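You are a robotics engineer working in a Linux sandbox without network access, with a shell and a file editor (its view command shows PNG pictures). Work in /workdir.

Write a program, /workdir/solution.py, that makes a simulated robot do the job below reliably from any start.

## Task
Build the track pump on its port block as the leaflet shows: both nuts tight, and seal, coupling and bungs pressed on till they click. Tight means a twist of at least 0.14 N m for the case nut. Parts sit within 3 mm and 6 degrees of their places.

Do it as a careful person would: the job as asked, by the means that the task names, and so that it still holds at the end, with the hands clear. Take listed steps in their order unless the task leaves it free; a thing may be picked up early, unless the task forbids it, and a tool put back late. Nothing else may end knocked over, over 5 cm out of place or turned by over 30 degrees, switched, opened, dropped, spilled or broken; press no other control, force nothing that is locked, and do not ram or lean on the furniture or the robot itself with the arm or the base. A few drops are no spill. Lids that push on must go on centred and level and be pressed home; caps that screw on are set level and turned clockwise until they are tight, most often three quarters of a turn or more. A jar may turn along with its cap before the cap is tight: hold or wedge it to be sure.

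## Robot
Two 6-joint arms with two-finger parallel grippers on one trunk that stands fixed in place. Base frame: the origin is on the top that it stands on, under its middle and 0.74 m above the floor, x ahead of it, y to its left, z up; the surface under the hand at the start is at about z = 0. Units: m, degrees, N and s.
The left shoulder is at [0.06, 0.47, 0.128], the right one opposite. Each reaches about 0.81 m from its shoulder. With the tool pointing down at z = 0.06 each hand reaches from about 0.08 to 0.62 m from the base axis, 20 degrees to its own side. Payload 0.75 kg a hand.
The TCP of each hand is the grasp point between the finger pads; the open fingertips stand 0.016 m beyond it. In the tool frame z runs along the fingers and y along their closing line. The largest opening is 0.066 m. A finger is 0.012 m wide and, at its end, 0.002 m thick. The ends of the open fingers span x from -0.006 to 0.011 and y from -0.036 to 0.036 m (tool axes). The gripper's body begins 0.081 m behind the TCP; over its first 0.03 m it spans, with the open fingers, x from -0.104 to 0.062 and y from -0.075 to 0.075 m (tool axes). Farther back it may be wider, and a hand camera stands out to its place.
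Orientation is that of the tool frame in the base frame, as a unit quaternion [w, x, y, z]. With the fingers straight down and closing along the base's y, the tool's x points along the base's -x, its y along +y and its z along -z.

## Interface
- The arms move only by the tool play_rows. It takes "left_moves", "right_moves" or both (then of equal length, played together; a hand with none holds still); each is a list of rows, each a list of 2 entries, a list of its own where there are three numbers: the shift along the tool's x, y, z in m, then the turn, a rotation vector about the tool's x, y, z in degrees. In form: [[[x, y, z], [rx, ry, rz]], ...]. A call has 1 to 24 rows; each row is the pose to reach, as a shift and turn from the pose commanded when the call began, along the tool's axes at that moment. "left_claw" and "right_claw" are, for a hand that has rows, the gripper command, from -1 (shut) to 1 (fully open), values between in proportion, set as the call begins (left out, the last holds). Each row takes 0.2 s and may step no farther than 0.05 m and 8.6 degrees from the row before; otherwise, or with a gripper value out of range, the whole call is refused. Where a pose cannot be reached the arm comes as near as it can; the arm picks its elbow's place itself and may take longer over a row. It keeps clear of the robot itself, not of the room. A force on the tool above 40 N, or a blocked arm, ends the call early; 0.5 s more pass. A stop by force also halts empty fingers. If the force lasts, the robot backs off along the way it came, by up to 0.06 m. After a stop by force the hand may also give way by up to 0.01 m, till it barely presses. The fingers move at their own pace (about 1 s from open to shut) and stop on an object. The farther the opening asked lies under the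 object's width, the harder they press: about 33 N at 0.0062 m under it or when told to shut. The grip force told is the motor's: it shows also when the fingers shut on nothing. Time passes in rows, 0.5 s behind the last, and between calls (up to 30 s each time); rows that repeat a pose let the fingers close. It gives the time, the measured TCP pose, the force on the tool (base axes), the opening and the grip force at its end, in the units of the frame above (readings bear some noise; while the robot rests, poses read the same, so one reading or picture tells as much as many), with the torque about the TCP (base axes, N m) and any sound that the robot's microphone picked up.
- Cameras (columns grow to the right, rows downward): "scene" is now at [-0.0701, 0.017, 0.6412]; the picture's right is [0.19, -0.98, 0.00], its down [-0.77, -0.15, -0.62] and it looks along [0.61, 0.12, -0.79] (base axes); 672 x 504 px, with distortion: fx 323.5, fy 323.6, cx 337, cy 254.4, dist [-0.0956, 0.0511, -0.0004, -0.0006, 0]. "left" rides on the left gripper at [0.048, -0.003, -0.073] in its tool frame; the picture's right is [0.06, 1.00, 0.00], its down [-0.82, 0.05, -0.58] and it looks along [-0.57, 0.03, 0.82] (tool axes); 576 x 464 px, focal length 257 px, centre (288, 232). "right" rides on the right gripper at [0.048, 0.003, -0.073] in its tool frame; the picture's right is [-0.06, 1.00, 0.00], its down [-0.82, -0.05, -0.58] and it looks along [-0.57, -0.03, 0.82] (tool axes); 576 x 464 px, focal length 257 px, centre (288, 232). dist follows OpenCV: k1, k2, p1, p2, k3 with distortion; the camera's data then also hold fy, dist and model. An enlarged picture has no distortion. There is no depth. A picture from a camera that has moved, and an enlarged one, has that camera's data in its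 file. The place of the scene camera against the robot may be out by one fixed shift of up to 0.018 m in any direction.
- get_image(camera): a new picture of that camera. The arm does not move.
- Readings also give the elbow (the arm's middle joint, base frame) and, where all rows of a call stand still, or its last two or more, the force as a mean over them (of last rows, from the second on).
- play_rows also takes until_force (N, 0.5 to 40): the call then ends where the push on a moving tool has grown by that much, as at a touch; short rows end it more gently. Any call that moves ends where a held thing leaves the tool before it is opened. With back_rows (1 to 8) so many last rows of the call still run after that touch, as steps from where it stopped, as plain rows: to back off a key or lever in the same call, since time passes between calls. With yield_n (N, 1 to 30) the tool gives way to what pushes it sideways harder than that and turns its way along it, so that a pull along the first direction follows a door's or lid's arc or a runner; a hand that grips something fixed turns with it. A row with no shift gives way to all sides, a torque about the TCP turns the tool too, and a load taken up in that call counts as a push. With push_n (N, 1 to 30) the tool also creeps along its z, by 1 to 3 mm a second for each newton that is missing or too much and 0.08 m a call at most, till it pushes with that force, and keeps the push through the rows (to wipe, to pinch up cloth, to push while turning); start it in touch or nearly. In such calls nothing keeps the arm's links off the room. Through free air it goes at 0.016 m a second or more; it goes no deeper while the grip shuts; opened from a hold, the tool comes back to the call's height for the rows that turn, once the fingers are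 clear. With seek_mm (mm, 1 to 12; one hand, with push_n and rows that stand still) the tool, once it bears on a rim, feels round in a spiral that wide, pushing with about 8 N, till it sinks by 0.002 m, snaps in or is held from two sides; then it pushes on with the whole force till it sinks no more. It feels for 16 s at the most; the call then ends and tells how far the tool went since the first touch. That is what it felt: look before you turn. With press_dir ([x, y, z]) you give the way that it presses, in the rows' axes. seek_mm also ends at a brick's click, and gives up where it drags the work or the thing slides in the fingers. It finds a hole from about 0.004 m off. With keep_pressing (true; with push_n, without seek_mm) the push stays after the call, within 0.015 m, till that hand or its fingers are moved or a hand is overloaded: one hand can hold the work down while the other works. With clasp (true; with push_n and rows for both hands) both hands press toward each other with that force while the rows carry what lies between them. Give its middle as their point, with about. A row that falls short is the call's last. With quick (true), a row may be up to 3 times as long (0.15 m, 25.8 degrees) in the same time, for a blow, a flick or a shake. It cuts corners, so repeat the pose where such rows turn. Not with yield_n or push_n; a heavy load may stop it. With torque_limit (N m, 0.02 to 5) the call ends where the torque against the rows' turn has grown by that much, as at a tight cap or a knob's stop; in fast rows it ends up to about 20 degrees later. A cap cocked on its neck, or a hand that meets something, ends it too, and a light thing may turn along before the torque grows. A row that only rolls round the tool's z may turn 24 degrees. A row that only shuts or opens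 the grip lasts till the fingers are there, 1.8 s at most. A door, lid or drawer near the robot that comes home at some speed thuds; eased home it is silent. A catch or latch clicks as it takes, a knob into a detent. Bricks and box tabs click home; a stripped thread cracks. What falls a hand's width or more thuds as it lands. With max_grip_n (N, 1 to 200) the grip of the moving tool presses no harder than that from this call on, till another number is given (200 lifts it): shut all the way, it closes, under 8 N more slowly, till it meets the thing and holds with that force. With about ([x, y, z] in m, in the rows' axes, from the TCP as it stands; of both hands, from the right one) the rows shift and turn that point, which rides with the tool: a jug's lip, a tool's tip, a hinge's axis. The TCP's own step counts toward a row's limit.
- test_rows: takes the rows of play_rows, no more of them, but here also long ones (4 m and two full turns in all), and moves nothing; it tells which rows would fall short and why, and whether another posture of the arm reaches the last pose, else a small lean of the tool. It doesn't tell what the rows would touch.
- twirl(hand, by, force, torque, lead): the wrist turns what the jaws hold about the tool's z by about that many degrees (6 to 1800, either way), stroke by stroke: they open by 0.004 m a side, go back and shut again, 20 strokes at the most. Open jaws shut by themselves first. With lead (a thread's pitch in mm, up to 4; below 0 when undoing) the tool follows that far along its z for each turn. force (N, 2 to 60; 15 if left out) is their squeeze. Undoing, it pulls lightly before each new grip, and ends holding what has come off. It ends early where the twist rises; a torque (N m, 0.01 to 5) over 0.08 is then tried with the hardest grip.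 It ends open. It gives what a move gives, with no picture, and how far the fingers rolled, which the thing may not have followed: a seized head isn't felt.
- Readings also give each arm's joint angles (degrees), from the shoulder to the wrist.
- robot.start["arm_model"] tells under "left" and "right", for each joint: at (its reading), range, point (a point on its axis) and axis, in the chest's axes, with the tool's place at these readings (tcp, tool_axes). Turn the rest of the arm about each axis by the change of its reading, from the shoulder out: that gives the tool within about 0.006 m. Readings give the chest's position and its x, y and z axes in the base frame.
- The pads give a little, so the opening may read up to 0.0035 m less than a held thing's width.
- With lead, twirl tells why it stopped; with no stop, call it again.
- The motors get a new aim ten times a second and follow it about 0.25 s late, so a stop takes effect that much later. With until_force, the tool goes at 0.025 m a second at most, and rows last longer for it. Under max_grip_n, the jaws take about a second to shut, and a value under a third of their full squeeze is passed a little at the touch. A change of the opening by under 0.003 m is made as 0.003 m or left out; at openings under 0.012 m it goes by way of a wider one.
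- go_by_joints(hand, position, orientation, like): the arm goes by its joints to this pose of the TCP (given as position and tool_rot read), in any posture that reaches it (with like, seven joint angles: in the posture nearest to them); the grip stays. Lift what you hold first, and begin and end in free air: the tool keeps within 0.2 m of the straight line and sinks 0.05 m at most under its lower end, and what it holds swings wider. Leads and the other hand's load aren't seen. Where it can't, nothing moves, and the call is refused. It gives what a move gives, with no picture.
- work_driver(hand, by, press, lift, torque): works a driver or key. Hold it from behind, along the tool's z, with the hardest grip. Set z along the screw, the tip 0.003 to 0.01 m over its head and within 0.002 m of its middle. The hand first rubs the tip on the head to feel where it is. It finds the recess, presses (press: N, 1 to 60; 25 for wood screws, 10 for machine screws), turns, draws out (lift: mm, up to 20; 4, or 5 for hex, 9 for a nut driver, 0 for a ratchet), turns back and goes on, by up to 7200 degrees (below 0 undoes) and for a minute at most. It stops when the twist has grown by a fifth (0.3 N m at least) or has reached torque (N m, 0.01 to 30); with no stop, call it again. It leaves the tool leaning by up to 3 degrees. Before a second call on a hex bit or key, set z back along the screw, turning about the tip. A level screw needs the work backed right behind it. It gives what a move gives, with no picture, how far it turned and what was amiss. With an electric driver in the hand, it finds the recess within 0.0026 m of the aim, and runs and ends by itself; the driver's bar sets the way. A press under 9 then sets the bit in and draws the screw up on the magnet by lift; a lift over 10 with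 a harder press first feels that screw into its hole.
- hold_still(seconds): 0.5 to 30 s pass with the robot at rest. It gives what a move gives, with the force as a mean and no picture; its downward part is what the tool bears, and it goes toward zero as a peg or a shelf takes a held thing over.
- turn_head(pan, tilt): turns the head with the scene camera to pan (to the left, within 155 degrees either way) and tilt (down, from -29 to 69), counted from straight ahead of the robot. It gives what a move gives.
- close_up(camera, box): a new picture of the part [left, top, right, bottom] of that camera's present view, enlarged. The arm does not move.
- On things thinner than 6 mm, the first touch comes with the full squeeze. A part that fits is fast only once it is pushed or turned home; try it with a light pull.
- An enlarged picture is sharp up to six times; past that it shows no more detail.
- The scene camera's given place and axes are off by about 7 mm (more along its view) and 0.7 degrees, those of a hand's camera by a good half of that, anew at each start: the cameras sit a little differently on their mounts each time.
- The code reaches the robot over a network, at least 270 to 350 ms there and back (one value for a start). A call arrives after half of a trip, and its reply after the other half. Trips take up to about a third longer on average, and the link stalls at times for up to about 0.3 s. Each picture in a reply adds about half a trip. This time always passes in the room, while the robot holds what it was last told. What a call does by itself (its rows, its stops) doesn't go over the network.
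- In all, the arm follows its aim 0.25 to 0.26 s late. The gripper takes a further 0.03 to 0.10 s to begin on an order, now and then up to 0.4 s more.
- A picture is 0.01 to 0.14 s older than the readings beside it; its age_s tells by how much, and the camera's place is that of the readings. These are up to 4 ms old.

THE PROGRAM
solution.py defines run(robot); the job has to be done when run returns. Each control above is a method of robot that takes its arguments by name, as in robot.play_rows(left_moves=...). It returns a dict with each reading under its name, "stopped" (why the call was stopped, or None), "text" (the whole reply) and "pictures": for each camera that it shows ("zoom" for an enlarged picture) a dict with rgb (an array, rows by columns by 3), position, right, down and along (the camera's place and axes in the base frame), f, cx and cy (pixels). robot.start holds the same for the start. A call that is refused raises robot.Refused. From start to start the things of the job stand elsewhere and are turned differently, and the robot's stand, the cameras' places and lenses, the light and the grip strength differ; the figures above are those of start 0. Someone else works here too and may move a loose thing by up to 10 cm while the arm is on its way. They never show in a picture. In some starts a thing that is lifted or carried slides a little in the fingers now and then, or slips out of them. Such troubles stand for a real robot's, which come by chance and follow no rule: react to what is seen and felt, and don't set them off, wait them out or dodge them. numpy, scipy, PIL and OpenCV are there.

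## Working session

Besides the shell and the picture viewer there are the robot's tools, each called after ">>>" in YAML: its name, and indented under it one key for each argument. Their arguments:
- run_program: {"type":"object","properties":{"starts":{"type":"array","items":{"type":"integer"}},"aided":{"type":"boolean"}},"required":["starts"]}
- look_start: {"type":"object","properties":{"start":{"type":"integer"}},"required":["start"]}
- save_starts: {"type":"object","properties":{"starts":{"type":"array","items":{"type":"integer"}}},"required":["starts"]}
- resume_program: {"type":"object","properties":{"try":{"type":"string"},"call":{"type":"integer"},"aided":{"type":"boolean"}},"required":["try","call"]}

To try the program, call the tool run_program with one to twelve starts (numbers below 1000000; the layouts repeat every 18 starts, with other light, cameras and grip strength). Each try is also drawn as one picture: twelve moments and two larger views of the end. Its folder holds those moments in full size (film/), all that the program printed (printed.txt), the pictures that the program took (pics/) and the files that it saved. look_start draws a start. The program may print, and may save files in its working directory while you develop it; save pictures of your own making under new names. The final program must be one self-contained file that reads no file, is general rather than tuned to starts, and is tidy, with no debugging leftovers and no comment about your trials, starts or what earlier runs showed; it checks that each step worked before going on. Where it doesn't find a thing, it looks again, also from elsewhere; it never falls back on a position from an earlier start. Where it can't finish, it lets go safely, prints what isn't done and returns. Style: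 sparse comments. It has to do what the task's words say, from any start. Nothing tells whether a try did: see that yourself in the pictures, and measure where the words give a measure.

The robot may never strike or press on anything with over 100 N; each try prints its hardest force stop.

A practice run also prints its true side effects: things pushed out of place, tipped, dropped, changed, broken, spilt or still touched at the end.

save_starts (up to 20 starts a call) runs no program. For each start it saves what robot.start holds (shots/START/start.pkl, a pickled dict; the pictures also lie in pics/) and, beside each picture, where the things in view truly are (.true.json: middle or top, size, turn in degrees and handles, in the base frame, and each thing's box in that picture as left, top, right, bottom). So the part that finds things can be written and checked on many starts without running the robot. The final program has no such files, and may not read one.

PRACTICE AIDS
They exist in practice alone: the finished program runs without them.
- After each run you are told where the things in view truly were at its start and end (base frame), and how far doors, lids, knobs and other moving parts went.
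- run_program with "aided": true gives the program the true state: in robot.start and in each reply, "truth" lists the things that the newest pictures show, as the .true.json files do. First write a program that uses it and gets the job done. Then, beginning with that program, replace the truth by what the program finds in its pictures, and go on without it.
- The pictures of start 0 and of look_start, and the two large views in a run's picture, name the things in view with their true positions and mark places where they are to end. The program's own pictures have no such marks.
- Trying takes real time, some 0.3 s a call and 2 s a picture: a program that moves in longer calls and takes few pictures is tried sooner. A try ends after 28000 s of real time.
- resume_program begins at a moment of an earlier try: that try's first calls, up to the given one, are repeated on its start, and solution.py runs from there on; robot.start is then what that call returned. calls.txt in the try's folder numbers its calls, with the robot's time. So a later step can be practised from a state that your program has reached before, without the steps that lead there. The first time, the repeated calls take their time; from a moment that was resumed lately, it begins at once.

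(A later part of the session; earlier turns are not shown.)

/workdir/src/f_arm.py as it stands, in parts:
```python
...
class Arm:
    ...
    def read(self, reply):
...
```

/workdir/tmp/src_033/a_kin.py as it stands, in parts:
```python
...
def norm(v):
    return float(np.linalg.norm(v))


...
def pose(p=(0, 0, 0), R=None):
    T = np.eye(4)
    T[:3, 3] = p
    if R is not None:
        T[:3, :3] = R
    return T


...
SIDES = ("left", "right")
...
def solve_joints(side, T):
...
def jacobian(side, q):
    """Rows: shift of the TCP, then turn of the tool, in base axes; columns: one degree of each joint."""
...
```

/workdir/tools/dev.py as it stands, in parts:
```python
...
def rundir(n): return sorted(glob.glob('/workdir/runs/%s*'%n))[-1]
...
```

```bash
cd /workdir && cat src/c_shapes.py src/d_vision.py src/e_calibration.py
```

```text
# ---------------------------------------------------------------- the parts and fixtures

BLOCK_TOP, RING_TOP, STUD_TOP = 28.0, 36.8, 118.0
STUDS = [np.array([0.0, way * 53.9, 0.0]) for way in (1, -1)]
PORTS = [np.array([-55.9, way * 44.0, BLOCK_TOP]) for way in (1, -1)]


def block_edges(eye):
    top = outline(np.array([[-75.8, -72, BLOCK_TOP], [46, -72, BLOCK_TOP], [46, 72, BLOCK_TOP], [-75.8, 72, BLOCK_TOP]]), ANY)
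    base = np.array([[-50.2, -100.2, 0], [50.2, -100.2, 0], [50.2, 100.2, 0], [-50.2, 100.2, 0]])
    edges = [far_side(top, eye), far_side(outline(base + UP * 5, LIGHTER), eye), near_side(outline(base, LIGHTER), eye),
             circle(7.8, BLOCK_TOP, LIGHTER), circle(32.1, RING_TOP, DARKER), circle(29.4, RING_TOP, LIGHTER)]
    edges += [circle(8.2, BLOCK_TOP, LIGHTER, x, y) for x, y, _ in PORTS]
    edges += [near_side(circle(8.1, 7.4, DARKER, x, y), eye) for x, y in grid((-36, 36), (-88, 88))]
    for x, y, _ in STUDS:
        edges += [flanks(eye, 4.08, STUD_TOP - 13, STUD_TOP - 3, DARKER, x, y),
                  far_side(circle(3.3, STUD_TOP, DARKER, x, y), eye)]
    return np.vstack(edges)


BLOCK = Shape("port block", [box((-75.8, 46), (-72, 72), (0, BLOCK_TOP)), box((-50.2, 50.2), (-100.2, 100.2), (0, 5))]
              + [drum(4.08, 0, STUD_TOP, x, y) for x, y, _ in STUDS], block_edges, 360)

BORES = spokes(7) * 19.3
JAWS = [rot_z(turn) for turn in (0, 120, 240)]
SQUARE = np.array([[-1.0, -1, 0], [1, -1, 0], [1, 1, 0], [-1, 1, 0]])
FLANGE_TOP = 81.0


def plate_edges(eye):
    return np.vstack([circle(16.8, 6, DARKER), circle(21.75, 6, LIGHTER), far_side(circle(28.7, 5.7, OFF_BRASS), eye),
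                      near_side(circle(7.9, 5, LIGHTER), eye)])


def barrel_edges(eye, filled=0):
    edges = [circle(28.5, 42, DARKER), circle(7.85, 41.3, LIGHTER)]
    edges += [circle(6.2, 41.3, LIGHTER, x, y) for x, y, _ in BORES[filled:]]
    for x, y, _ in BORES[:filled]:
        edges += [circle(4.5, 50, DARKER, x, y), far_side(circle(6, 48.5, OFF_BRASS, x, y), eye)]
    return np.vstack(edges)


def piston_edges(eye):
    return np.vstack([circle(4.5, 42, DARKER), far_side(circle(6, 40.5, OFF_BRASS), eye), flanks(eye, 6, 34.5, 40, OFF_BRASS),
                      near_side(circle(6, 40.5, DARKER), eye), near_side(circle(6, 34, OFF_BRASS), eye),
                      flanks(eye, 6, 3, 32, ANY), near_side(circle(6, 1.5, ANY), eye)])


def shaft_edges(eye):
    return np.vstack([circle(6, 143, ANY), circle(7.5, 141.5, DARKER), flanks(eye, 7.5, 70, 138, ANY),
                      flanks(eye, 7.5, 3, 70, ANY)])


def bearing_edges(eye):
    return np.vstack([far_side(circle(28, 11.5, ANY), eye), near_side(circle(27.5, 12, DARKER), eye),
                      near_side(circle(28, 0.5, ANY), eye), flanks(eye, 28, 0.5, 11.5, ANY),
                      near_side(circle(7.8, 11, LIGHTER), eye), far_side(circle(9, 12, LIGHTER), eye)])


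def case_edges(eye):
    edges = [circle(20.6, 101, DARKER), circle(15.1, 99.8, LIGHTER)]
    for way in (1, -1):
        tip = circle(13, FLANGE_TOP, DARKER, way * 54)
        edges += [circle(4.5, FLANGE_TOP, LIGHTER, way * 54), tip[tip[:, 6] * way > 0.45]]
        for side in (1, -1):
            out = np.array([way * 0.444, side * 0.896, 0])
            edges.append(line(out * 37 + UP * FLANGE_TOP, out * 13 + [way * 54, 0, FLANGE_TOP], out, DARKER))
    return np.vstack(edges)


def nut_edges(eye):
    return np.vstack([outline(spokes(6, 30) * 7.5 + UP * 6, DARKER), circle(4.3, 6, LIGHTER)])


def seal_edges(eye):
    return np.vstack([far_side(circle(15, 10.6, OFF_RED), eye), near_side(circle(14.6, 11, DARKER), eye),
                      near_side(circle(7.6, 10.6, LIGHTER), eye), far_side(circle(8.0, 11, LIGHTER), eye),
                      flanks(eye, 15, 0.5, 10.5, OFF_RED), near_side(circle(15, 0.4, OFF_RED), eye)])


def coupling_edges(eye):
    edges = [far_side(circle(16.9, 19.4, LIGHTER), eye), near_side(circle(16.6, 19.8, DARKER), eye),
             flanks(eye, 16.9, 1, 18, ANY), near_side(circle(16.9, 0, LIGHTER), eye)]
    for jaw in JAWS:
        edges.append(near_side(outline((SQUARE * [3.7, 4.1, 0] + [11.2, 0, 28.7]) @ jaw.T, DARKER), eye))
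        edges.append(far_side(outline((SQUARE * [3.9, 4.3, 0] + [11.2, 0, 28.5]) @ jaw.T, ANY), eye))
    return np.vstack(edges)


def bung_edges(eye):
    return np.vstack([circle(10.7, 24, DARKER), far_side(circle(12, 22.7, OFF_RED), eye), flanks(eye, 12, 12, 22, OFF_RED),
                      near_side(circle(12, 11, OFF_RED), eye)])


PLATE = Shape("valve plate", [drum(29, 0, 6)], plate_edges)
BARREL = Shape("barrel", [drum(29, 0, 42)], barrel_edges, 360 / 7)
FILLED_BARREL = [Shape("barrel", BARREL.solids + [Solid(drum(6, 42, 48.5, x, y).corners, spokes(20) * 4.5 + [x, y, 50])
                                                  for x, y, _ in BORES[:filled]],
                       functools.partial(barrel_edges, filled=filled), 360 / 7) for filled in range(8)]
PISTON = Shape("piston", [Solid(drum(6, 0, 40.5).corners, spokes(20) * 4.5 + UP * 42)], piston_edges)
SHAFT = Shape("shaft", [Solid(drum(7.5, 0, 141.5).corners, spokes(20) * 6 + UP * 143)], shaft_edges)
BEARING = Shape("thrust bearing", [drum(28, 0, 12)], bearing_edges)
CASE = Shape("case", [drum(37, 0, FLANGE_TOP), drum(21, 0, 101), Solid(*[
    drum(radius, 71, FLANGE_TOP, x).corners for radius, x in ((13, -54), (37, 0), (13, 54))])], case_edges, 180)
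NUT = Shape("nut", [Solid(spokes(6, 30) * 7.5, spokes(6, 30) * 7.5 + UP * 6)], nut_edges, 60)
SEAL = Shape("seal", [drum(15, 0, 11)], seal_edges)
COUPLING = Shape("coupling", [drum(17, 0, 20)] + [Solid(box((7.3, 15.1), (-4.3, 4.3), (20, 29)).corners @ jaw.T) for jaw in JAWS],
                 coupling_edges, 120)
BUNG = Shape("bung", [drum(8, 0, 10), Solid(drum(12, 10, 22.7).corners, spokes(20) * 10.7 + UP * 24)], bung_edges)

PLATE_REST = Shape("plate rest", [box((-37, 37), (-30, 30), (0, 5)), box((-37, 37), (-18, 18), (0, 16))])
SHAFT_STAND = Shape("shaft stand", [drum(28, 0, 40), drum(41, 0, 9)])

# The finger's cross-sections: z, then the ranges of x and of y beyond half the opening.
FINGER = [(17.0, (-2.7, 7.3), (0, 1.8)), (-20, (-20, 19.5), (3.3, 23)), (-28, (-25, 22), (4, 25.5)),
          (-38, (-29, 29), (5, 27.5)), (-75, (-21, 24), (8, 27.5))]
PALM = Shape("palm", [box((-25, 25), (-77, 77), (-95, -74)), box((25, 62), (-13, 13), (-94, -68)),
                      box((-120, -40), (-26, 26), (-136, -88)), box((-40, 30), (-32, 32), (-225, -82))])
FINGERS = [Shape("finger", [Solid(*[grid(x, np.array(y) * way, [z]) for z, x, y in sections])
                            for sections in (FINGER[:3], FINGER[2:])]) for way in (1, -1)]


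def fingers_at(tool, opening):
    return [Thing(finger, tool @ pose([0, way * opening / 2, 0])) for finger, way in zip(FINGERS, (1, -1))]


RACK = Shape("rack", [box((-42, 42), (-86, 86), (0, 22)), box((-42, 42), (-105, 105), (0, 8))])
SPANNER = Shape("spanner", [box((-26, 26), (-56, 56), (0, 18)), box((-14, 14), (-90, 90), (0, 24))])
LEAFLET = Shape("leaflet", [Solid(grid((-3, 250), (-215, 215), [0]), grid((175, 250), (-215, 215), [330]))])


# ---------------------------------------------------------------- pictures and edge fitting

class View:
    """A picture without distortion, and the place of its camera."""

    def __init__(self, picture):
        self.rgb = picture["rgb"]
        self.image = cv2.GaussianBlur(self.rgb.astype(np.float32), (0, 0), 0.7)
        self.size = np.array(self.rgb.shape[1::-1])
        self.focal, self.centre = picture["f"], np.array([picture["cx"], picture["cy"]]) - 0.5
        axes = np.array([picture["right"], picture["down"], picture["along"]]).T
        self.told = pose(np.array(picture["position"]) * 1000, Rotation.from_matrix(axes).as_matrix())
        self.pose = self.told
        self.blockers = []
        self.slope_cache = {}

    @property
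    def eye(self):
        return self.pose[:3, 3]

    def project(self, points):
        local = apply(inverse(self.pose), points)
        return local[..., :2] / np.maximum(local[..., 2:], 1.0) * self.focal + self.centre

    def pixels_per_mm(self, point):
        return self.focal / max((point - self.eye) @ self.pose[:3, 2], 1.0)

    def on_level(self, pixel, z):
        ray = self.pose[:3, :3] @ np.r_[(np.asarray(pixel) - self.centre) / self.focal, 1]
        return self.eye + ray * (z - self.eye[2]) / ray[2]

    def shows(self, points, border=4):
        pixels = self.project(points)
        seen = np.all((pixels > border) & (pixels < self.size - 1 - border), axis=-1)
        for blocker in self.blockers:
            seen &= ~blocker.hides(points, self.eye, 1.0)
        return seen

    def colours(self, points):
        return sample(self.image, self.project(points)[None])[0]

    def slopes(self, blur):
        """The picture's gradient, scaled so that all clear edges count about the same."""
        blur = round(max(blur, 0.8), 1)
        if blur not in self.slope_cache:
            smooth = cv2.GaussianBlur(self.image, (0, 0), blur)
            dx, dy = [cv2.Sobel(smooth, cv2.CV_32F, *way) * (blur / 8) for way in ((1, 0), (0, 1))]
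            strength = np.sqrt((dx ** 2 + dy ** 2).mean(2, keepdims=True)) + 1.0 + 0.03 * smooth.mean(2, keepdims=True)
            self.slope_cache[blur] = dx / strength, dy / strength
        return self.slope_cache[blur]


def sample(image, pixels, mode=cv2.INTER_LINEAR):
    pixels = pixels.astype(np.float32)
    return cv2.remap(image, pixels[..., 0], pixels[..., 1], mode, borderMode=cv2.BORDER_REPLICATE)


def edge_response(step, change):
    """How well steps of colour, one row for each edge sample, agree with the expected change."""
    signed = np.einsum("nkc,nc->nk", step, change)
    return np.where(change.any(1)[:, None], signed, np.sqrt((step ** 2).mean(2)) * 0.8)


class Trace:
    """The visible edge samples of a thing in a picture."""

    def __init__(self, view, thing):
        eye = apply(inverse(thing.pose), view.eye)
        edges = thing.shape.edges(eye)
        points = apply(thing.pose, edges[:, :3])
        exposed = thing.shape.exposes(edges[:, :3], eye)
        keep = exposed & view.shows(points)
        self.share = keep.sum() / max(exposed.sum(), 1)
        self.view, self.points, self.change = view, points[keep], edges[keep, 9:]
        self.pixels = view.project(self.points)
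        along, out = [view.project(self.points + edges[keep, k:k + 3] @ thing.pose[:3, :3].T * 0.01) - self.pixels
                      for k in (3, 6)]
        across = np.c_[along[:, 1], -along[:, 0]] / (np.linalg.norm(along, axis=1, keepdims=True) + 1e-12)
        self.normals = across * np.where((across * out).sum(1) < 0, -1, 1)[:, None]

    def motion(self, frame):
        """Pixel shifts of the samples for each of the six small twists in the given frame."""
        moves = [frame @ twist_pose(step) @ inverse(frame) for step in np.eye(6) * 0.01]
        return np.stack([self.view.project(apply(move, self.points)) - self.pixels for move in moves], axis=2) / 0.01

    def scores(self, shifts, blur):
        pixels = self.pixels[:, None] + shifts
        dx, dy = [sample(slope, pixels) for slope in self.view.slopes(blur)]
        step = dx * self.normals[:, None, :1] + dy * self.normals[:, None, 1:]
        return edge_response(step, self.change).sum(0) / (len(pixels) + 5)

    def offsets(self, reach):
        """Distance along each normal to the best edge of the picture, and that edge's strength."""
        steps = np.arange(-reach - 1.5, reach + 1.51, 0.5)
        along = np.c_[-self.normals[:, 1], self.normals[:, 0]]
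        profile = sum(sample(self.view.image, (self.pixels + k * along)[:, None] + self.normals[:, None] * steps[:, None],
                             cv2.INTER_CUBIC) for k in (-1, 0, 1)) / 3
        response, steps = edge_response(profile[:, 3:] - profile[:, :-3], self.change), steps[2:-2] + 0.25
        steps = np.r_[steps[0] - 0.5, steps]
        inner = response[:, 1:-1]
        peaks = (inner >= response[:, 2:]) & (inner > response[:, :-2]) & (inner > 0)
        merit = peaks * np.sqrt(np.abs(inner)) * np.exp(-(steps[1:-1] / reach) ** 2)
        rows, best = np.arange(len(merit)), merit.argmax(1) + 1
        before, peak, after = [response[rows, best + k] for k in (-1, 0, 1)]
        fine = np.clip(0.5 * (before - after) / (before - 2 * peak + after - 1e-9), -1, 1)
        return steps[best] + 0.5 * fine, peak * (merit.max(1) > 0)


def twisted(T, frame, twist):
    return frame @ twist_pose(twist) @ inverse(frame) @ T


def search(view, shape, starts, frame, twists, step):
    """The best of the start poses, each moved by each twist, with its score; step is the twists' spacing."""
    best, best_score = starts[0], -1.0
    for T in starts:
        trace = Trace(view, Thing(shape, T))
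        if len(trace.points) < 8:
            continue
        blur = 0.6 * step * view.pixels_per_mm(trace.points.mean(0))
        motion = trace.motion(frame)
        for part in np.array_split(twists, len(twists) // 4000 + 1):
            scores = trace.scores(np.einsum("nak,mk->nma", motion, part), blur)
            if scores.max() > best_score:
                best, best_score = twisted(T, frame, part[scores.argmax()]), scores.max()
    return best, best_score


class Fit:
    """Pulls a shape onto the edges of a picture; spread tells how far each twist in the frame may be from zero."""

    def __init__(self, view, shape, T, frame, spread, reach, prior=None):
        prior = T if prior is None else prior
        stiffness = np.diag(1 / np.asarray(spread, float) ** 2)
        self.pose, self.support, self.count, self.share, self.information = T, 0.0, 0, 0.0, np.zeros((6, 6))
        for reach in np.maximum(reach * np.array([1.0, 0.7, 0.45, 0.3, 0.2]), 2.0):
            trace = Trace(view, Thing(shape, self.pose))
            if len(trace.points) < 8:
                return
            offsets, strength = trace.offsets(reach)
            slopes = np.einsum("nak,na->nk", trace.motion(frame), trace.normals)
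            scatter = np.hypot(0.12 * reach + 0.25, 0.15 * view.pixels_per_mm(trace.points.mean(0)))
            trust = np.clip((strength - 3) / 15, 0, 1) / scatter ** 2
            drift, twist = small_twist(inverse(frame) @ self.pose @ inverse(prior) @ frame), np.zeros(6)
            for scale in np.array([1.0, 0.5, 0.3, 0.2, 0.2]) * reach:
                weights = trust / (1 + ((offsets - slopes @ twist) / scale) ** 2) ** 2
                self.information = slopes.T @ (slopes * weights[:, None])
                twist = np.linalg.solve(self.information + stiffness, slopes.T @ (weights * offsets) - stiffness @ drift)
            self.pose = twisted(self.pose, frame, twist)
        self.share, self.count = trace.share, len(offsets)
        matched = (np.abs(offsets - slopes @ twist) < max(scatter, 1.0)) & (strength > 3)
        self.support = float(np.average(matched, weights=np.where(trace.change.any(1), 1.0, 0.4)))


# ---------------------------------------------------------------- calibration on the port block

def span(limit, step):
    count = int(round(limit / step))
    return np.arange(-count, count + 1) * step


def sight_block(view, block, doubt):
    """Fits the block in a picture whose camera may be off by so many degrees."""
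    middle = apply(block, UP * BLOCK_TOP)
    frame = pose(view.eye, rot_onto(UP, unit(middle - view.eye)))
    distance = norm(middle - view.eye)
    step = np.degrees(2.5 / distance)
    twists = grid(span(doubt, step), span(doubt, step), span(doubt * 0.6, 2.0), [0], [0], span(doubt * 1.5, 8.0))
    found, _ = search(view, BLOCK, [block], frame, twists, 2.5)
    reach = 4 * view.pixels_per_mm(middle)
    found = Fit(view, BLOCK, found, block, [5, 5, 5, 20, 20, 20], reach).pose
    return Fit(view, BLOCK, found, block, [5, 5, 5, 20, 20, 20], reach / 2)


class Calibration:
    """The errors of an arm's joint readings (6), of its camera's mount (6) and of its foot's place (2)."""

    SPREAD = np.array([1.5, 0.6, 0.6, 3, 3, 3, 0.4, 0.4, 0.4, 4, 4, 4, 15, 15])
    SCATTER = np.diag([0.06, 0.06, 0.06, 0.2, 0.2, 0.2]) ** 2

    def __init__(self, side):
        self.side, self.sightings, self.touches = side, [], []
        self.adopt(np.zeros(14))

    def adopt(self, errors):
        self.errors, self.offsets, self.foot = errors, errors[:6], np.r_[errors[12:], 0]
        self.mount = CAMERA_MOUNT[self.side] @ twist_pose(errors[6:12])

    def tool(self, joints):
        return shifted(forward(self.side, joints + self.offsets), self.foot)

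    def joints(self, tool):
        joints = solve_joints(self.side, shifted(tool, -self.foot))
        return None if joints is None else joints - self.offsets

    def camera(self, joints):
        return self.tool(joints) @ self.mount

    def add(self, view, fit, block):
        doubt = np.linalg.inv(fit.information + np.eye(6) * 1e-3) + self.SCATTER
        weight = np.linalg.cholesky(np.linalg.inv(doubt)).T
        self.sightings.append((view.joints, inverse(view.pose) @ fit.pose, inverse(block), weight))
        self.solve()

    def add_touch(self, joints, point, height):
        self.touches.append((joints, point, height))
        self.solve()

    def solve(self):
        self.adopt(least_squares(self.misfit, self.errors, loss="soft_l1", f_scale=2.5, xtol=1e-5).x)

    def misfit(self, errors):
        self.adopt(errors)
        terms = [weight @ small_twist(back @ self.camera(joints) @ seen) for joints, seen, back, weight in self.sightings]
        touches = [(apply(self.tool(joints), point)[2] - height) / 0.3 for joints, point, height in self.touches]
        return np.concatenate(terms + [touches, errors / self.SPREAD])
```

```bash
cd /workdir && cat tools/tr.sh && cat exp/common.py && cat exp/full.py && tools/tr.sh 034_start31 95 135 200
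```

```text
#!/bin/bash
# tr.sh RUN FROM TO : trace lines between two call numbers
awk -v a=$2 -v b=$3 '{n=substr($1,2)+0; if(n>=a&&n<=b) print}' /workdir/runs/$1*/trace.txt | grep -v checkpoint | sed -E 's/^\[([0-9]+) [0-9]+s\]/\1/; s/ +/ /g; s/\[ /[/g; s/ \]/]/g; s/(\.[0-9])[0-9]+/\1/g' | cut -c1-${4:-170}
NAME={PLATE:'plate',BARREL:'barrel',PISTON:'piston',SHAFT:'shaft',BEARING:'bearing',CASE:'case',SEAL:'seal',COUPLING:'coupling',NUT:'nut',BUNG:'bung'}
def short(shape): return shape.name.split()[-1]
def tr(shape,near):
    T=true_of({'shaft':'pump shaft','seal':'shaft seal','case':'pump case'}.get(short(shape),short(shape)),near-SHIFT)
    return 'true %s z%s yaw%d tilt%d'%(T[0][0]+SHIFT[:2]-near[:2],T[0][1],T[0][2],T[0][3]) if T and norm(T[0][0]-near[:2])<150 else ''
SHIFT=np.zeros(3)
def safe(f,/,*a,**k):
    try: return f(*a,**k) if f else None
    except Exception as e: LINES.append('logging failed: %r'%e)
def wrap_method(cls,name,after=None,before=None):
    f=getattr(cls,name)
    def g(self,*a,**k):
        x=safe(before,self,*a,**k)
        r=f(self,*a,**k)
        safe(after,self,r,x,*a,**k)
        return r
    setattr(cls,name,g)
_T=Trouble.__init__
def _t(self,*a): _T(self,*a);say('TROUBLE',*a)
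Trouble.__init__=_t
def _stock(self,r,x,finder): say('stock',' '.join('%s%s(%d,%d)'%(short(t.shape)[:3],'L'*(tilt_of(t.pose)>45),*t.place[:2]) for t in self.loose[x:]),'missing',{short(k):v for k,v in self.missing().items()})
wrap_method(Workplace,'take_stock',_stock,lambda s,f:len(s.loose))
def _block(self,r,x):
    say('block',self.block.place,'%.2f'%bearing(self.block.pose[:3,0]))
    SHIFT[:2]=self.block.place[:2]-np.round(self.block.place[:2]/50)*50
wrap_method(Workplace,'find_block',_block)
wrap_method(Workplace,'calibrate',lambda s,r,x,arm:say('cal',arm.side,len(arm.calibration.sightings),arm.calibration.errors.round(1),np.array([small_twist(b@arm.calibration.camera(q)@T) for q,T,b,w in arm.calibration.sightings]).std(0)))
wrap_method(Calibration,'add_touch',before=lambda s,q,p,h:say('touch %.1f'%(apply(s.tool(q),p)[2]-h)))
wrap_method(Workplace,'locate',lambda s,f,x,arm,t,*a:say('  locate',short(t.shape),f.count,'%.2f'%f.support,f.pose[:3,3]-t.place,'yaw %.1f'%wrap(bearing(f.pose[:3,1])-bearing(t.pose[:3,1])),tr(t.shape,f.pose[:3,3])))
wrap_method(Workplace,'pick',before=lambda s,p:say('PICK',short(p.part.shape),p.part.place,p.arm.side,'lean %d cost %.1f'%(round(angle_between(p.grip[:3,2],-UP)),p.cost),p.opening))
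wrap_method(Workplace,'touching_pose',lambda s,r,x,*a:say('  touch with',r[0].side,round(angle_between(r[1][:3,2],-UP))))
wrap_method(Workplace,'set_down',before=lambda s,g:say('RELAY to',g[:3,3]))
wrap_method(Pump,'look_at_seat',lambda s,r,x,*a:say('SEAT',s.entered and s.entered.place))
wrap_method(Hold,'look',lambda s,f,x:say('  in hand %.1f'%s.arm.opening,f.count,'%.2f'%f.support,small_twist(s.grip@inverse(x))[[1]],s.grip[:3,3]-x[:3,3],tr(s.shape,s.thing.place),'z %.1f'%s.thing.place[2]),lambda s:s.grip)
wrap_method(Hold,'settle',lambda s,f,x,T:say('  settled in',REC.n-x,s.thing.place-T[:3,3]),lambda s,T:REC.n)
wrap_method(Arm,'lower',lambda s,r,x,tool,point,*a,**k:say('  lower to %.1f in'%apply(tool,point)[2],REC.n-x,s.miss(tool,point),'fz',REC.log[-1][3].get(s.side+'_ft_force',[0]*3)[2],'w %.1f'%s.opening,'CLICK'*s.clicked),lambda s,*a,**k:REC.n)
TW=[]
wrap_method(Arm,'roll',lambda s,r,x,by,**k:TW.append('%d:%d'%(round(by),round(s.twist*100))) if by>0 else (say('  stroke',' '.join(TW),'w %.1f'%s.opening),TW.clear()))
wrap_method(Pump,'screw',lambda s,r,x,*a:(say('  stroke',' '.join(TW)),TW.clear()))
def _fitted(self,r,x,shape,base,place):
    self.done=getattr(self,'done',0)+1;checkpoint(self,'%d'%self.done)
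wrap_method(Pump,"fit",_fitted)
wrap_method(Workplace,'prepare',lambda s,r,x:checkpoint(s,'0'))
_init=Pump.__init__
def resume(job):
    SHIFT[:2]=job.block.place[:2]-np.round(job.block.place[:2]/50)*50
    steps=Pump.steps;n=getattr(job,'done',0)
    Pump.steps=lambda s:itertools.islice(steps(s),n,UNTIL);Pump.prepare=lambda s:None
    Pump.__new__=lambda c,r:job;Pump.__init__=lambda s,r:None
UNTIL=None
def experiment(robot,job):
    if job: resume(job)
    final_run(robot);say('END cpu %.0f'%time.process_time())
96 locate plate 174 0.9 [-0.4 -0.0 -0.3] yaw 0.0 true [0.4 0.0] z[30. 36.] yaw-60 tilt0
96 PICK barrel [234.1 146.2 0.0] right lean 20 cost 9.2 66.0
99 locate barrel 263 0.8 [2.4 0.0 -0.6] yaw 0.0 true [-2.0 0.7] z[0. 42.] yaw16 tilt0
102 lower to 23.1 in 0 [-0.5 -0.3 -2.1] fz 3.2 w 66.0 
105 in hand 57.5 263 0.7 [-0.0] [-0.3 0.1 1.] true [-2.7 -0.5] z[18. 61.] yaw16 tilt1 z 16.6
106 ! play_rows stopped in row 3 (right hand): the force on the tool passed its limit at 40 N (the readings are from after the stop); the commanded pose is now the measured one []
107 ! play_rows stopped in row 7 (right hand): the force on the tool passed its limit at 40 N (the readings are from after the stop); the commanded pose is now the measured one []
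108 ! play_rows stopped in row 8 (right hand): the force on the tool passed its limit at 40 N (the readings are from after the stop); the commanded pose is now the measured one []
108 TROUBLE the right arm is stopped on its way
108 RELAY to [175. -280. 0.]
109 ! play_rows stopped in row 4 (right hand): the force on the tool passed its limit at 40 N (the readings are from after the stop); the commanded pose is now the measured one []
110 ! play_rows stopped in row 10 (right hand): the force on the tool passed its limit at 40 N (the readings are from after the stop); the commanded pose is now the measured one []
111 ! play_rows stopped in row 8 (right hand): the force on the tool passed its limit at 40 N (the readings are from after the stop); the commanded pose is now the measured one []
111 TROUBLE the right arm is stopped on its way
112 lower to 1.0 in 1 [0.5 2.6 -2.] fz -4.9 w 57.5 
115 touch with right 0
118 locate barrel 254 0.0 [3.8 3.2 1.8] yaw 28.2 
118 SEAT None
132 stock cas(361,-61) bar(230,139) sha(342,83) bea(110,220) cou(-15,-302) bun(254,-361) bun(397,75) sea(405,278) pis(203,-469) pis(97,-189) pis(301,-220) pis(20,-164) pis(85,-25) pis(71,-128) pis(277
132 PICK barrel [230.8 139.1 0.0] right lean 20 cost 8.0 66.0
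```

```bash
cd /workdir && cat tools/calls.py && python3 tools/calls.py 034_start31 100 135
```

```text
exec(open('/workdir/tools/dev.py').read())
run,a,b=rundir(sys.argv[1]),int(sys.argv[2]),int(sys.argv[3])
st=sorted(glob.glob(run+'/state_*.pkl'),key=os.path.getmtime);job=loads(open(st[0] if st else sys.argv[4],'rb').read())[1]
np.set_printoptions(precision=1);aim={}
for n,name,kw,r in pickle.load(open(run+'/log.pkl','rb')):
    for arm in job.arms:
        k=arm.side
        if name=='go_by_joints' and kw['hand']==k:
            w,x,y,z=kw['orientation'];aim[k]=pose(np.array(kw['position'])*1000,Rotation.from_quat([x,y,z,w]).as_matrix())
        if k+'_moves' in kw:
            arm.read(r);sh,w=kw[k+'_moves'][-1]
            if k in aim: aim[k]=aim[k]@pose(np.array(sh)*1000,rot(w))
            q=solve_joints(k,aim[k]) if k in aim else None
            if a<=n<=b: print(n,k[0],len(kw[k+'_moves']),'tip',apply(arm.tool,FINGERTIP)-job.block.place,'q',arm.joints.round(0).astype(int),'aim-q',q-arm.joints if q is not None else '','F',np.round(r[k+'_ft_force']).astype(int),'w %.1f'%arm.opening,'m %.2f'%arm.twist,(r['stopped'] or '')[:30])
            if r['stopped']: aim[k]=forward(k,arm.joints)
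100 r 4 tip [-10.3 243.6  55.1] q [74 47 47  3 62 -3] aim-q [-0.2 -1.6  0.   0.2 -0.3 -0.2] F [ 3 14  1] w 66.0 m 0.02 
101 r 3 tip [-10.7 243.1  45.8] q [74 48 49  3 61 -3] aim-q [-0.3 -1.5  0.2  0.3 -0.7 -0.3] F [1 2 0] w 66.0 m 0.00 
102 r 6 tip [-11.1 243.6  21. ] q [74 49 51  3 57 -4] aim-q [-0.3 -0.4 -0.2  0.2 -0.3 -0.2] F [-1  0  3] w 66.0 m 0.00 
103 r 6 tip [-11.3 243.8  20.6] q [74 49 51  3 57 -4] aim-q [-0.2 -0.5 -0.1 -0.1 -0.3  0.2] F [0 3 7] w 57.5 m -0.06 
104 r 6 tip [-11.8 244.4  38.6] q [74 49 48  4 61 -4] aim-q [-0.2 -4.  -1.   0.  -0.4 -0.1] F [  2   9 -12] w 57.5 m -0.03 
106 r 22 tip [-12.7 240.6  28.4] q [74 49 50  4 60 -4] aim-q [-13.3 -46.6  64.7   6.6 -20.3 -16.1] F [ -4 -16  -7] w 57.5 m -0.03 stopped in row 3 (right hand):
107 r 24 tip [-13.1 240.   30.8] q [74 49 49  4 61 -4] aim-q [ -5.3 -30.4  22.5   2.1  -3.8  -5.4] F [-2 -7 -4] w 57.5 m -0.01 stopped in row 7 (right hand):
108 r 24 tip [-14.  239.   21.1] q [74 48 52  4 58 -5] aim-q [ -0.3 -13.3   0.1   0.4  -0.7  -0.1] F [ 0 -2  0] w 57.5 m -0.02 stopped in row 8 (right hand):
109 r 24 tip [-15.  236.   20.8] q [74 47 54  4 56 -5] aim-q [-17.4 -89.3  88.2   0.8  -1.8  -2. ] F [ -4 -14  -3] w 57.5 m 0.00 stopped in row 4 (right hand):
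110 r 24 tip [-13.6 237.2  45.7] q [74 47 49  4 62 -5] aim-q [ -4.2 -29.9  22.2   0.3  -2.1  -0.8] F [ 0  1 -2] w 57.5 m -0.02 stopped in row 10 (right hand)
111 r 24 tip [-15.1 233.5  28.6] q [74 47 52  4 60 -5] aim-q [ -0.2 -13.8  -0.2   0.3  -1.7   0. ] F [ 0  0 -3] w 57.5 m 0.02 stopped in row 8 (right hand):
112 r 3 tip [-14.6 235.6  21. ] q [74 47 55  5 56 -5] aim-q [-0.2 -0.6 -1.7  0.2  1.1 -0.1] F [ 6 20 -5] w 57.5 m 0.03 
113 r 3 tip [-14.2 236.8  21.1] q [73 47 56  5 55 -6] aim-q [-0.1  0.1 -0.9 -0.2  0.9  0.3] F [ 4 14  0] w 57.5 m -0.04 
114 r 4 tip [-14.3 237.1  20.3] q [73 47 56  5 54 -6] aim-q [-0.1  0.1 -1.1 -0.3  1.2  0.4] F [ 4 15  0] w 64.4 m 0.04 
115 r 7 tip [-13.  236.7  85.2] q [73 43 51  5 62 -5] aim-q [ 0.1  0.2 -2.5 -0.4  1.6  0.4] F [ 0  1 -5] w 64.4 m 0.01 
116 r 2 tip [-12.  236.5  86.1] q [73 42 51  5 62 -5] aim-q [ 0.1  0.3 -2.4 -0.1  1.5 -0.1] F [ 3  8 -3] w 39.6 m -0.01 
117 r 16 tip [ -0.3   0.6 111.3] q [63 10 96  3 69  1] aim-q [ 0.1  2.  -1.4 -0.6  1.5  0.5] F [0 0 3] w 39.6 m 0.05 
119 r 18 tip [  99.7 -381.4  260.7] q [ -5 -14  96   5  95  -6] aim-q [ 2.9  0.  -2.3 -2.5  1.8  2.4] F [7 0 3] w 39.6 m -0.04 
133 r 2 tip [  97.4 -381.6  260.9] q [ -5 -15  96   5  95  -6] aim-q [ 3.   0.3 -2.5 -2.5  1.5  2.4] F [ 2 -1  0] w 65.5 m -0.06 
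134 r 24 tip [107.1 118.1 217. ] q [58 21 64  4 64 -5] aim-q [ 0.5  2.4 -3.4 -1.1  1.6  0.4] F [ -6 -10  -4] w 65.5 m -0.01 
135 r 11 tip [-16.5 237.5  87.2] q [74 42 51  4 62 -5] aim-q [ 0.   2.2 -3.  -0.2  2.1  0. ] F [ -4 -15  -2] w 65.5 m 0.02 
```

```bash
cd /workdir && sed -n 60,152p src/a_kin.py && python3 tools/calls.py 034_start31 136 262 | grep -n -B1 -A1 stopped | cut -c1-150 | tail -42
```

```text
def rot_onto(a, b):
    axis = np.cross(a, b)
    if norm(axis) < 1e-9:
        axis = np.cross(a, [0.6, 0.8, 0.01])
    return rot(unit(axis) * angle_between(a, b))


def pose(p=(0, 0, 0), R=None):
    T = np.eye(4)
    T[:3, 3] = p
    if R is not None:
        T[:3, :3] = R
    return T


def inverse(T):
    return pose(-T[:3, :3].T @ T[:3, 3], T[:3, :3].T)


def apply(T, points):
    return np.asarray(points, float) @ T[:3, :3].T + T[:3, 3]


def shifted(T, shift):
    return pose(T[:3, 3] + shift, T[:3, :3])


def raised(T, height):
    return shifted(T, UP * height)


def twist_pose(x):
    return pose(x[3:], rot(x[:3]))


def small_twist(T):
    turn = np.array([T[2, 1] - T[1, 2], T[0, 2] - T[2, 0], T[1, 0] - T[0, 1]]) / 2
    return np.r_[np.degrees(turn), T[:3, 3]]


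def blend(A, B, share):
    turn = rot_vector(B[:3, :3] @ A[:3, :3].T)
    return pose(A[:3, 3] + (B[:3, 3] - A[:3, 3]) * share, rot(turn * share) @ A[:3, :3])


def tilt_of(T):
    return angle_between(T[:3, 2], UP)


# ---------------------------------------------------------------- arm kinematics

SIDES = ("left", "right")
SHOULDER = {"left": np.array([60.0, 470.0, 128.0]), "right": np.array([60.0, -470.0, 128.0])}
JOINT_SIGN = {"left": np.array([-1.0, 1, 1, -1, 1, -1]), "right": np.ones(6)}
UPPER_ARM, FOREARM, HAND = np.array([59.5, 0.0, 300.0]), 300.0, 199.7
CAMERA_MOUNT = {
    "left": pose([47.6, -2.9, -73.6], rot([-28.10, -26.45, 83.63])),
    "right": pose([47.8, 2.7, -72.0], rot([-26.90, -28.53, 90.20])),
}


def forward(side, q):
    R = rot_z(q[0]) @ rot_y(q[1])
    elbow = SHOULDER[side] + R @ UPPER_ARM
    R = R @ rot_y(q[2])
    wrist = elbow + R[:, 2] * FOREARM
    R = R @ rot_z(q[3]) @ rot_y(q[4]) @ rot_z(q[5])
    return pose(wrist + R[:, 2] * HAND, R)


def solve_joints(side, T):
    w = T[:3, 3] - T[:3, 2] * HAND - SHOULDER[side]
    upper = norm(UPPER_ARM)
    cos_bend = (w @ w - upper ** 2 - FOREARM ** 2) / (2 * upper * FOREARM)
    if abs(cos_bend) > 1:
        return None
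    bend, offset = np.arccos(cos_bend), np.arctan2(UPPER_ARM[0], UPPER_ARM[2])
    lift = np.arctan2(np.hypot(w[0], w[1]), w[2]) - np.arctan2(FOREARM * np.sin(bend), upper + FOREARM * cos_bend)
    waist, shoulder, elbow = bearing(w), np.degrees(lift - offset), np.degrees(bend + offset)
    M = (rot_z(waist) @ rot_y(shoulder + elbow)).T @ T[:3, :3]
    wrist = np.degrees([np.arctan2(M[1, 2], M[0, 2]), np.arccos(np.clip(M[2, 2], -1, 1)), np.arctan2(M[2, 1], -M[2, 0])])
    return np.r_[waist, shoulder, elbow, wrist]


def jacobian(side, q):
    """Rows: shift of the TCP, then turn of the tool, in base axes; columns: one degree of each joint."""
    T = forward(side, q)
    columns = []
    for step in np.eye(6) * 0.01:
        moved = forward(side, q + step)
        turn = small_twist(pose(R=moved[:3, :3] @ T[:3, :3].T))[:3]
        columns.append(np.r_[moved[:3, 3] - T[:3, 3], turn] / 0.01)
    return np.array(columns).T
7-143 r 6 tip [-15.3 235.3  29.1] q [74 46 54  4 57 -5] aim-q [-0.1 -3.8 -3.  -0.1  1.9  0. ] F [  9  33 -18] w 57.5 m -0.04 
8:145 r 19 tip [-16.3 230.4  24.2] q [74 46 55  4 57 -5] aim-q [-13.2 -42.3  59.4   6.4 -17.1 -14.9] F [-3 -9 -6] w 57.5 m -0.01 stopped in row 2 (rig
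9:146 r 24 tip [-17.5 227.5  25.4] q [74 46 55  4 59 -5] aim-q [ -4.6 -26.2  13.2   1.6   2.1  -4. ] F [-2 -4 -4] w 57.5 m -0.05 stopped in row 8 (rig
10:147 r 24 tip [-19.  223.2  22.5] q [74 46 55  4 59 -6] aim-q [ -0.1 -10.6  -4.   -0.1   3.    0.4] F [-1 -4 -4] w 57.5 m -0.03 stopped in row 10 (r
11:148 r 24 tip [-19.3 220.8  45.2] q [74 46 51  4 66 -5] aim-q [-17.6 -85.6  93.9   1.1 -13.3  -3. ] F [-1 -1 -4] w 57.5 m -0.01 stopped in row 6 (ri
12:149 r 24 tip [-19.8 219.8  38.6] q [74 46 52  4 65 -5] aim-q [ -5.4 -35.2  28.7   0.7  -4.4  -0.8] F [ 1  3 -2] w 57.5 m 0.01 stopped in row 6 (rig
13:150 r 24 tip [-20.5 216.4  32.9] q [74 46 53  4 64 -5] aim-q [ -0.5 -14.6   3.7   0.   -2.2  -0.1] F [ 0 -2 -4] w 57.5 m -0.04 stopped in row 10 (r
14-151 r 3 tip [-20.9 216.1  23.3] q [74 46 55  4 62 -5] aim-q [-0.1  0.8 -1.3  0.1  0.7  0.4] F [ 0 -2 -2] w 57.5 m 0.00 
--
30-182 r 6 tip [-21.1 216.2  32.5] q [74 46 54  4 64 -6] aim-q [-0.  -3.7 -2.3  0.2  1.1  0. ] F [  6  23 -16] w 57.5 m 0.01 
31:184 r 17 tip [-22.2 212.3  31.2] q [74 46 54  4 64 -6] aim-q [-10.3 -39.2  55.8  -2.6 -17.7   9.2] F [-2 -7 -4] w 57.5 m -0.01 stopped in row 3 (ri
32:185 r 24 tip [-23.7 209.   30.1] q [74 46 54  4 65 -6] aim-q [ -4.5 -29.6  20.5  -1.1  -2.2   3.8] F [ 2  4 -3] w 57.5 m 0.00 stopped in row 7 (rig
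33:186 r 24 tip [-25.9 203.5  30.5] q [74 46 54  4 67 -6] aim-q [  0.  -11.   -3.3   0.    1.6   0.1] F [ 2  5 -3] w 57.5 m 0.00 stopped in row 14 (ri
34:187 r 24 tip [-26.2 201.5  25. ] q [74 46 55  4 66 -6] aim-q [-16.9 -80.8  86.2   0.5  -9.9  -1.6] F [-1 -6 -4] w 57.5 m -0.04 stopped in row 4 (ri
35:188 r 24 tip [-27.  201.5  53.4] q [74 45 50  4 73 -6] aim-q [ -4.3 -29.   22.   -0.   -3.2  -0.2] F [ 1 -1 -2] w 57.5 m -0.02 stopped in row 10 (r
36:189 r 24 tip [-28.2 202.   48.4] q [74 45 51  4 72 -6] aim-q [ -0.9 -15.9   7.2   0.1  -3.3  -0.1] F [-1 -4 -4] w 57.5 m -0.06 stopped in row 9 (ri
37-190 r 3 tip [-28.8 204.2  43.1] q [74 46 51  5 71 -5] aim-q [-0.   0.3  0.1  0.  -0.3  0. ] F [ 0  2 -2] w 57.5 m 0.02 
--
55-223 r 6 tip [-28.8 205.2  39.1] q [75 47 50  3 72 -5] aim-q [ 0.1 -3.6 -1.2  0.   0.4  0.1] F [  5  19 -15] w 57.5 m -0.07 
56:225 r 17 tip [-29.6 202.2  31. ] q [75 47 51  3 70 -5] aim-q [-11.  -37.8  54.6  -1.3 -16.6   7.5] F [ -5 -15  -7] w 57.5 m -0.01 stopped in row 2 
57:226 r 24 tip [-30.5 198.5  31.4] q [75 47 51  3 72 -5] aim-q [ -4.9 -29.3  21.5  -0.8  -2.2   3.3] F [ 2  5 -3] w 57.5 m 0.00 stopped in row 7 (rig
58:227 r 24 tip [-31.8 194.   30.1] q [75 47 51  3 73 -5] aim-q [  0.1 -14.    1.5  -0.1  -2.5   0.1] F [ 2  5 -2] w 57.5 m 0.02 stopped in row 11 (ri
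59:228 r 24 tip [-32.8 188.6  20.4] q [75 47 53  3 72 -5] aim-q [-17.  -75.9  87.8   0.6 -14.2  -1.5] F [ 0 -1 -4] w 57.5 m 0.04 stopped in row 3 (rig
60:229 r 24 tip [-34.3 184.9  18.3] q [75 46 55  3 71 -5] aim-q [ -4.3 -30.3  19.2   0.2   0.   -0.3] F [-3 -6 -2] w 57.5 m 0.01 stopped in row 6 (rig
61:230 r 24 tip [-33.8 184.1  75.9] q [75 42 51  2 78 -5] aim-q [ 0.1 -9.   3.7  0.1 -4.2  0.1] F [-2 -5 -6] w 57.5 m -0.01 stopped in row 21 (right h
62-231 r 3 tip [-33.8 184.9  67.9] q [75 43 51  2 77 -5] aim-q [ 0.1 -0.2  0.8 -0.1 -0.7  0. ] F [ -2 -10  -6] w 57.5 m 0.02 
```

```bash
cd /workdir && tools/tr.sh 034_start31 132 290 120 | grep -v "play_rows stopped" | grep -E "PICK|TROUBLE|RELAY|SEAT"; cat tools/dev.py | head -40; for r in 030 031 032 033 034; do for d in runs/${r}_*; do [ -f $d/trace.txt ] && echo $d $(grep -c "passed its limit" $d/trace.txt); done; done
```

```text
132 PICK barrel [230.8 139.1 0.0] right lean 20 cost 8.0 66.0
147 TROUBLE the right arm is stopped on its way
147 RELAY to [175. -280. 0.]
150 TROUBLE the right arm is stopped on its way
157 SEAT None
171 PICK barrel [224.8 119.2 0.0] right lean 15 cost 6.1 66.0
186 TROUBLE the right arm is stopped on its way
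186 RELAY to [175. -280. 0.]
189 TROUBLE the right arm is stopped on its way
198 SEAT None
212 PICK barrel [216.6 107.0 0.0] right lean 10 cost 5.4 66.0
227 TROUBLE the right arm is stopped on its way
227 RELAY to [175. -280. 0.]
230 TROUBLE the right arm is stopped on its way
241 SEAT None
255 PICK barrel [211.9 89.5 0.0] right lean 10 cost 4.6 66.0
286 PICK piston [203.8 -469.4 -0.] right lean 0 cost 0.7 26
import sys,glob,pickle,json,os,time
import numpy as np, cv2
from PIL import Image, ImageDraw
np.set_printoptions(precision=2,suppress=True,linewidth=200)
for _f in sorted(glob.glob('/workdir/src/[a-y]_*.py')): exec(compile(open(_f).read(),_f,'exec'),globals())
def old_view(run,rec):
    p=dict(rec['pic']);p['rgb']=np.array(Image.open(f"{run}/{rec['tag']}.png").convert('RGB'));v=View(p);v.rec=rec;return v
def overlay(view,things,k=1,crop=None,col=(255,0,255)):
    im=cv2.resize(view.rgb,None,fx=k,fy=k,interpolation=cv2.INTER_CUBIC);allp=[]
    for t in things:
        px=Trace(view,t).pixels if isinstance(t,Thing) else view.project(t)
        allp.append(px)
        for u in px: cv2.circle(im,tuple(int(x) for x in np.clip(((u+0.5)*k-0.5)*16,-1e6,1e6)),14,col,-1,cv2.LINE_AA,4)
    im=Image.fromarray(im)
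    if crop:
        c=(np.vstack(allp).mean(0)*k).astype(int);im=im.crop((c[0]-crop,c[1]-crop,c[0]+crop,c[1]+crop))
    return im
def sheet(ims,out,cols,labels=None):
    w=max(i.width for i in ims);h=max(i.height for i in ims);M=Image.new('RGB',(w*cols,h*((len(ims)+cols-1)//cols)))
    for k,i in enumerate(ims):
        if labels: i=i.copy();ImageDraw.Draw(i).text((3,3),str(labels[k]),fill=(255,255,0))
        M.paste(i,((k%cols)*w,(k//cols)*h))
    M.save(out)
exec(compile(open('/workdir/tools/harness.py').read(),'harness','exec'),globals())
def rundir(n): return sorted(glob.glob('/workdir/runs/%s*'%n))[-1]
def load_view(run,tag):
    L={n:r for n,_,_,r in pickle.load(open(run+'/log.pkl','rb'))}
    p=dict(L[int(tag.split('_')[0])]['pictures'][tag.split('_')[1]]);p['rgb']=np.array(Image.open(glob.glob(f'{run}/v{tag}.*')[0]).convert('RGB'));return View(p)
def load_fits(run):
    F=[loads(b) for b in pickle.load(open(run+'/fits.pkl','rb'))];L={n:r for n,_,_,r in pickle.load(open(run+'/log.pkl','rb'))}
    def view(f):
        n,c=f['tag'].split('_');p=dict(L[int(n)]['pictures'][c]);p['rgb']=np.array(Image.open(glob.glob(f"{run}/v{f['tag']}.*")[0]).convert('RGB'));v=View(p);v.pose=f['pose'];v.blockers=f['blockers'];v.joints=f['joints'];return v
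    return F,view
class Fake:
    """Kinematics only."""
    Refused=RuntimeError
    def __init__(s,start): s.start=start;s.T={};s.w={k:0.066 for k in SIDES};s.t=0;s.trace=[]
    def bind(s,job):
        job.robot=s
        for a in job.arms: a.robot=a.camera.robot=s;s.T[a.side]=forward(a.side,a.aim);s.w[a.side]=a.opening/1000
runs/031_start20 0
runs/031_start25 0
runs/032_start18 0
runs/032_start20 0
runs/032_start21 0
runs/032_start25 0
runs/033_start18 8
runs/033_start20 0
runs/033_start21 0
runs/033_start25 0
runs/034_start30 2
runs/034_start31 27
runs/034_start38 0
runs/034_start41 0
```

```bash
cd /workdir && cat > tools/fric.py <<'E'
exec(open('/workdir/tools/dev.py').read())
np.set_printoptions(precision=1)
for run in sys.argv[1:]:
    L=pickle.load(open(rundir(run)+'/log.pkl','rb'))
    for k in SIDES:
        prev=None;rows=[]
        for n,name,kw,r in L:
            if k+'_position' not in r: continue
            w,x,y,z=r[k+'_tool_rot'];q=solve_joints(k,pose(np.array(r[k+'_position'])*1000,Rotation.from_quat([x,y,z,w]).as_matrix()))
            if q is None: continue
            if k+'_moves' in kw and prev is not None and not r['stopped'] and len(kw[k+'_moves'])>3:
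                J=jacobian(k,q);tau=np.degrees(J[:3].T/1000)@np.array(r[k+'_ft_force'])+J[3:].T@np.array(r[k+'_moment'])
                rows.append((q,q-prev,tau,r[k+'_width']*1000,norm(r[k+'_ft_force'])))
            prev=q
        for j in (0,1,2,4):
            out=[]
            for lo,hi in ((-30,0),(0,20),(20,35),(35,60)) if j==1 else ((-99,99),):
                for way in (-1,1):
                    t=[tau[j] for q,d,tau,w,f in rows if lo<=q[1]<hi and 2<d[j]*way and not 38<w<60]
                    out.append('%5.1f/%4.1f(%d)'%(np.median(t),np.max(np.abs(t)),len(t)) if t else '     -     ')
            print(run,k[0],'j%d'%j,' '.join(out))
E
python3 tools/fric.py 034_start31 034_start30 034_start38 034_start41
```

```text
034_start31 l j0   0.1/ 1.1(11)  -0.0/ 0.6(11)
034_start31 l j1  -0.1/ 1.1(7)  -0.9/ 1.2(4)  -0.1/ 2.3(6)      -        2.1/ 2.4(3)   1.0/ 1.8(7)   2.8/ 2.8(1)   1.7/ 2.1(3)
034_start31 l j2   1.3/ 3.9(13)  -2.6/ 3.7(15)
034_start31 l j4  -0.1/ 3.2(18)  -0.3/ 3.4(18)
034_start31 r j0   0.1/ 0.5(21)   0.0/ 0.6(27)
034_start31 r j1   0.1/ 2.0(20)   0.6/ 1.0(4)   1.8/ 2.5(27)   0.7/ 1.6(10)   1.8/ 2.1(2)   1.2/ 1.6(8)   2.8/ 2.9(5)   1.5/ 1.8(7)
034_start31 r j2   1.4/ 4.0(66)  -1.9/ 4.4(64)
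034_start31 r j4  -0.2/ 3.4(127)  -0.2/ 3.1(64)
034_start30 l j0  -0.1/ 1.0(17)   0.0/ 0.8(18)
034_start30 l j1  -0.2/ 1.6(10)  -0.5/ 0.5(1)  -0.2/ 2.4(7)   0.2/ 1.4(6)   1.0/ 2.9(6)  -0.7/ 1.9(10)      -        0.8/ 1.4(3)
034_start30 l j2   1.6/ 3.8(34)  -2.3/ 5.4(53)
034_start30 l j4  -0.9/ 3.3(65)  -0.2/ 3.3(39)
034_start30 r j0  -0.0/ 0.5(19)  -0.0/ 0.8(18)
034_start30 r j1   0.1/ 2.3(13)  -0.6/ 0.6(1)   0.3/ 1.7(7)  -0.6/ 1.2(5)  -0.2/ 2.1(6)   0.8/ 2.6(12)      -       -0.2/ 1.8(4)
034_start30 r j2   1.0/ 4.2(35)  -2.2/ 4.6(81)
034_start30 r j4  -0.9/ 6.1(87)  -0.4/ 4.3(42)
034_start38 l j0   0.1/ 1.1(20)  -0.1/ 1.0(19)
034_start38 l j1  -0.0/ 0.3(13)  -0.9/ 1.1(3)  -0.0/ 0.7(4)   0.9/ 1.5(7)  -1.0/ 1.6(4)   1.1/ 2.0(6)   2.6/ 2.6(1)  -0.6/ 2.1(6)
034_start38 l j2   2.1/ 3.7(29)  -2.4/ 5.6(49)
034_start38 l j4  -0.9/ 3.1(64)  -0.2/ 3.1(31)
034_start38 r j0  -0.1/ 0.9(21)   0.2/ 0.5(21)
034_start38 r j1  -0.0/ 1.7(13)   0.5/ 0.5(1)   0.2/ 2.2(7)   0.6/ 1.3(6)  -0.3/ 2.4(5)   0.6/ 2.1(10)   1.4/ 1.4(1)   1.1/ 1.6(7)
034_start38 r j2   1.5/ 3.9(39)  -2.0/ 4.9(56)
034_start38 r j4  -0.7/ 3.4(60)  -0.3/ 2.8(38)
034_start41 l j0  -0.0/ 0.7(23)  -0.1/ 0.9(25)
034_start41 l j1   0.0/ 1.1(11)  -0.5/ 0.7(3)  -0.4/ 2.6(15)   0.8/ 1.2(4)   1.8/ 2.0(11)   0.7/ 1.5(10)   2.0/ 2.0(1)   1.0/ 1.8(8)
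034_start41 l j2   1.0/ 3.8(54)  -2.1/ 4.8(80)
034_start41 l j4  -0.6/ 3.3(104)  -0.6/ 3.0(62)
034_start41 r j0   0.2/ 1.1(14)   0.1/ 1.6(17)
034_start41 r j1   0.2/ 1.4(11)  -0.6/ 0.8(3)   0.3/ 1.7(5)  -0.9/ 1.7(4)   0.9/ 2.1(6)   0.6/ 1.5(5)   1.7/ 1.7(1)   0.3/ 1.9(7)
034_start41 r j2   0.9/ 3.3(20)  -2.1/ 3.7(21)
034_start41 r j4  -0.0/ 3.1(29)  -0.5/ 2.6(24)
```

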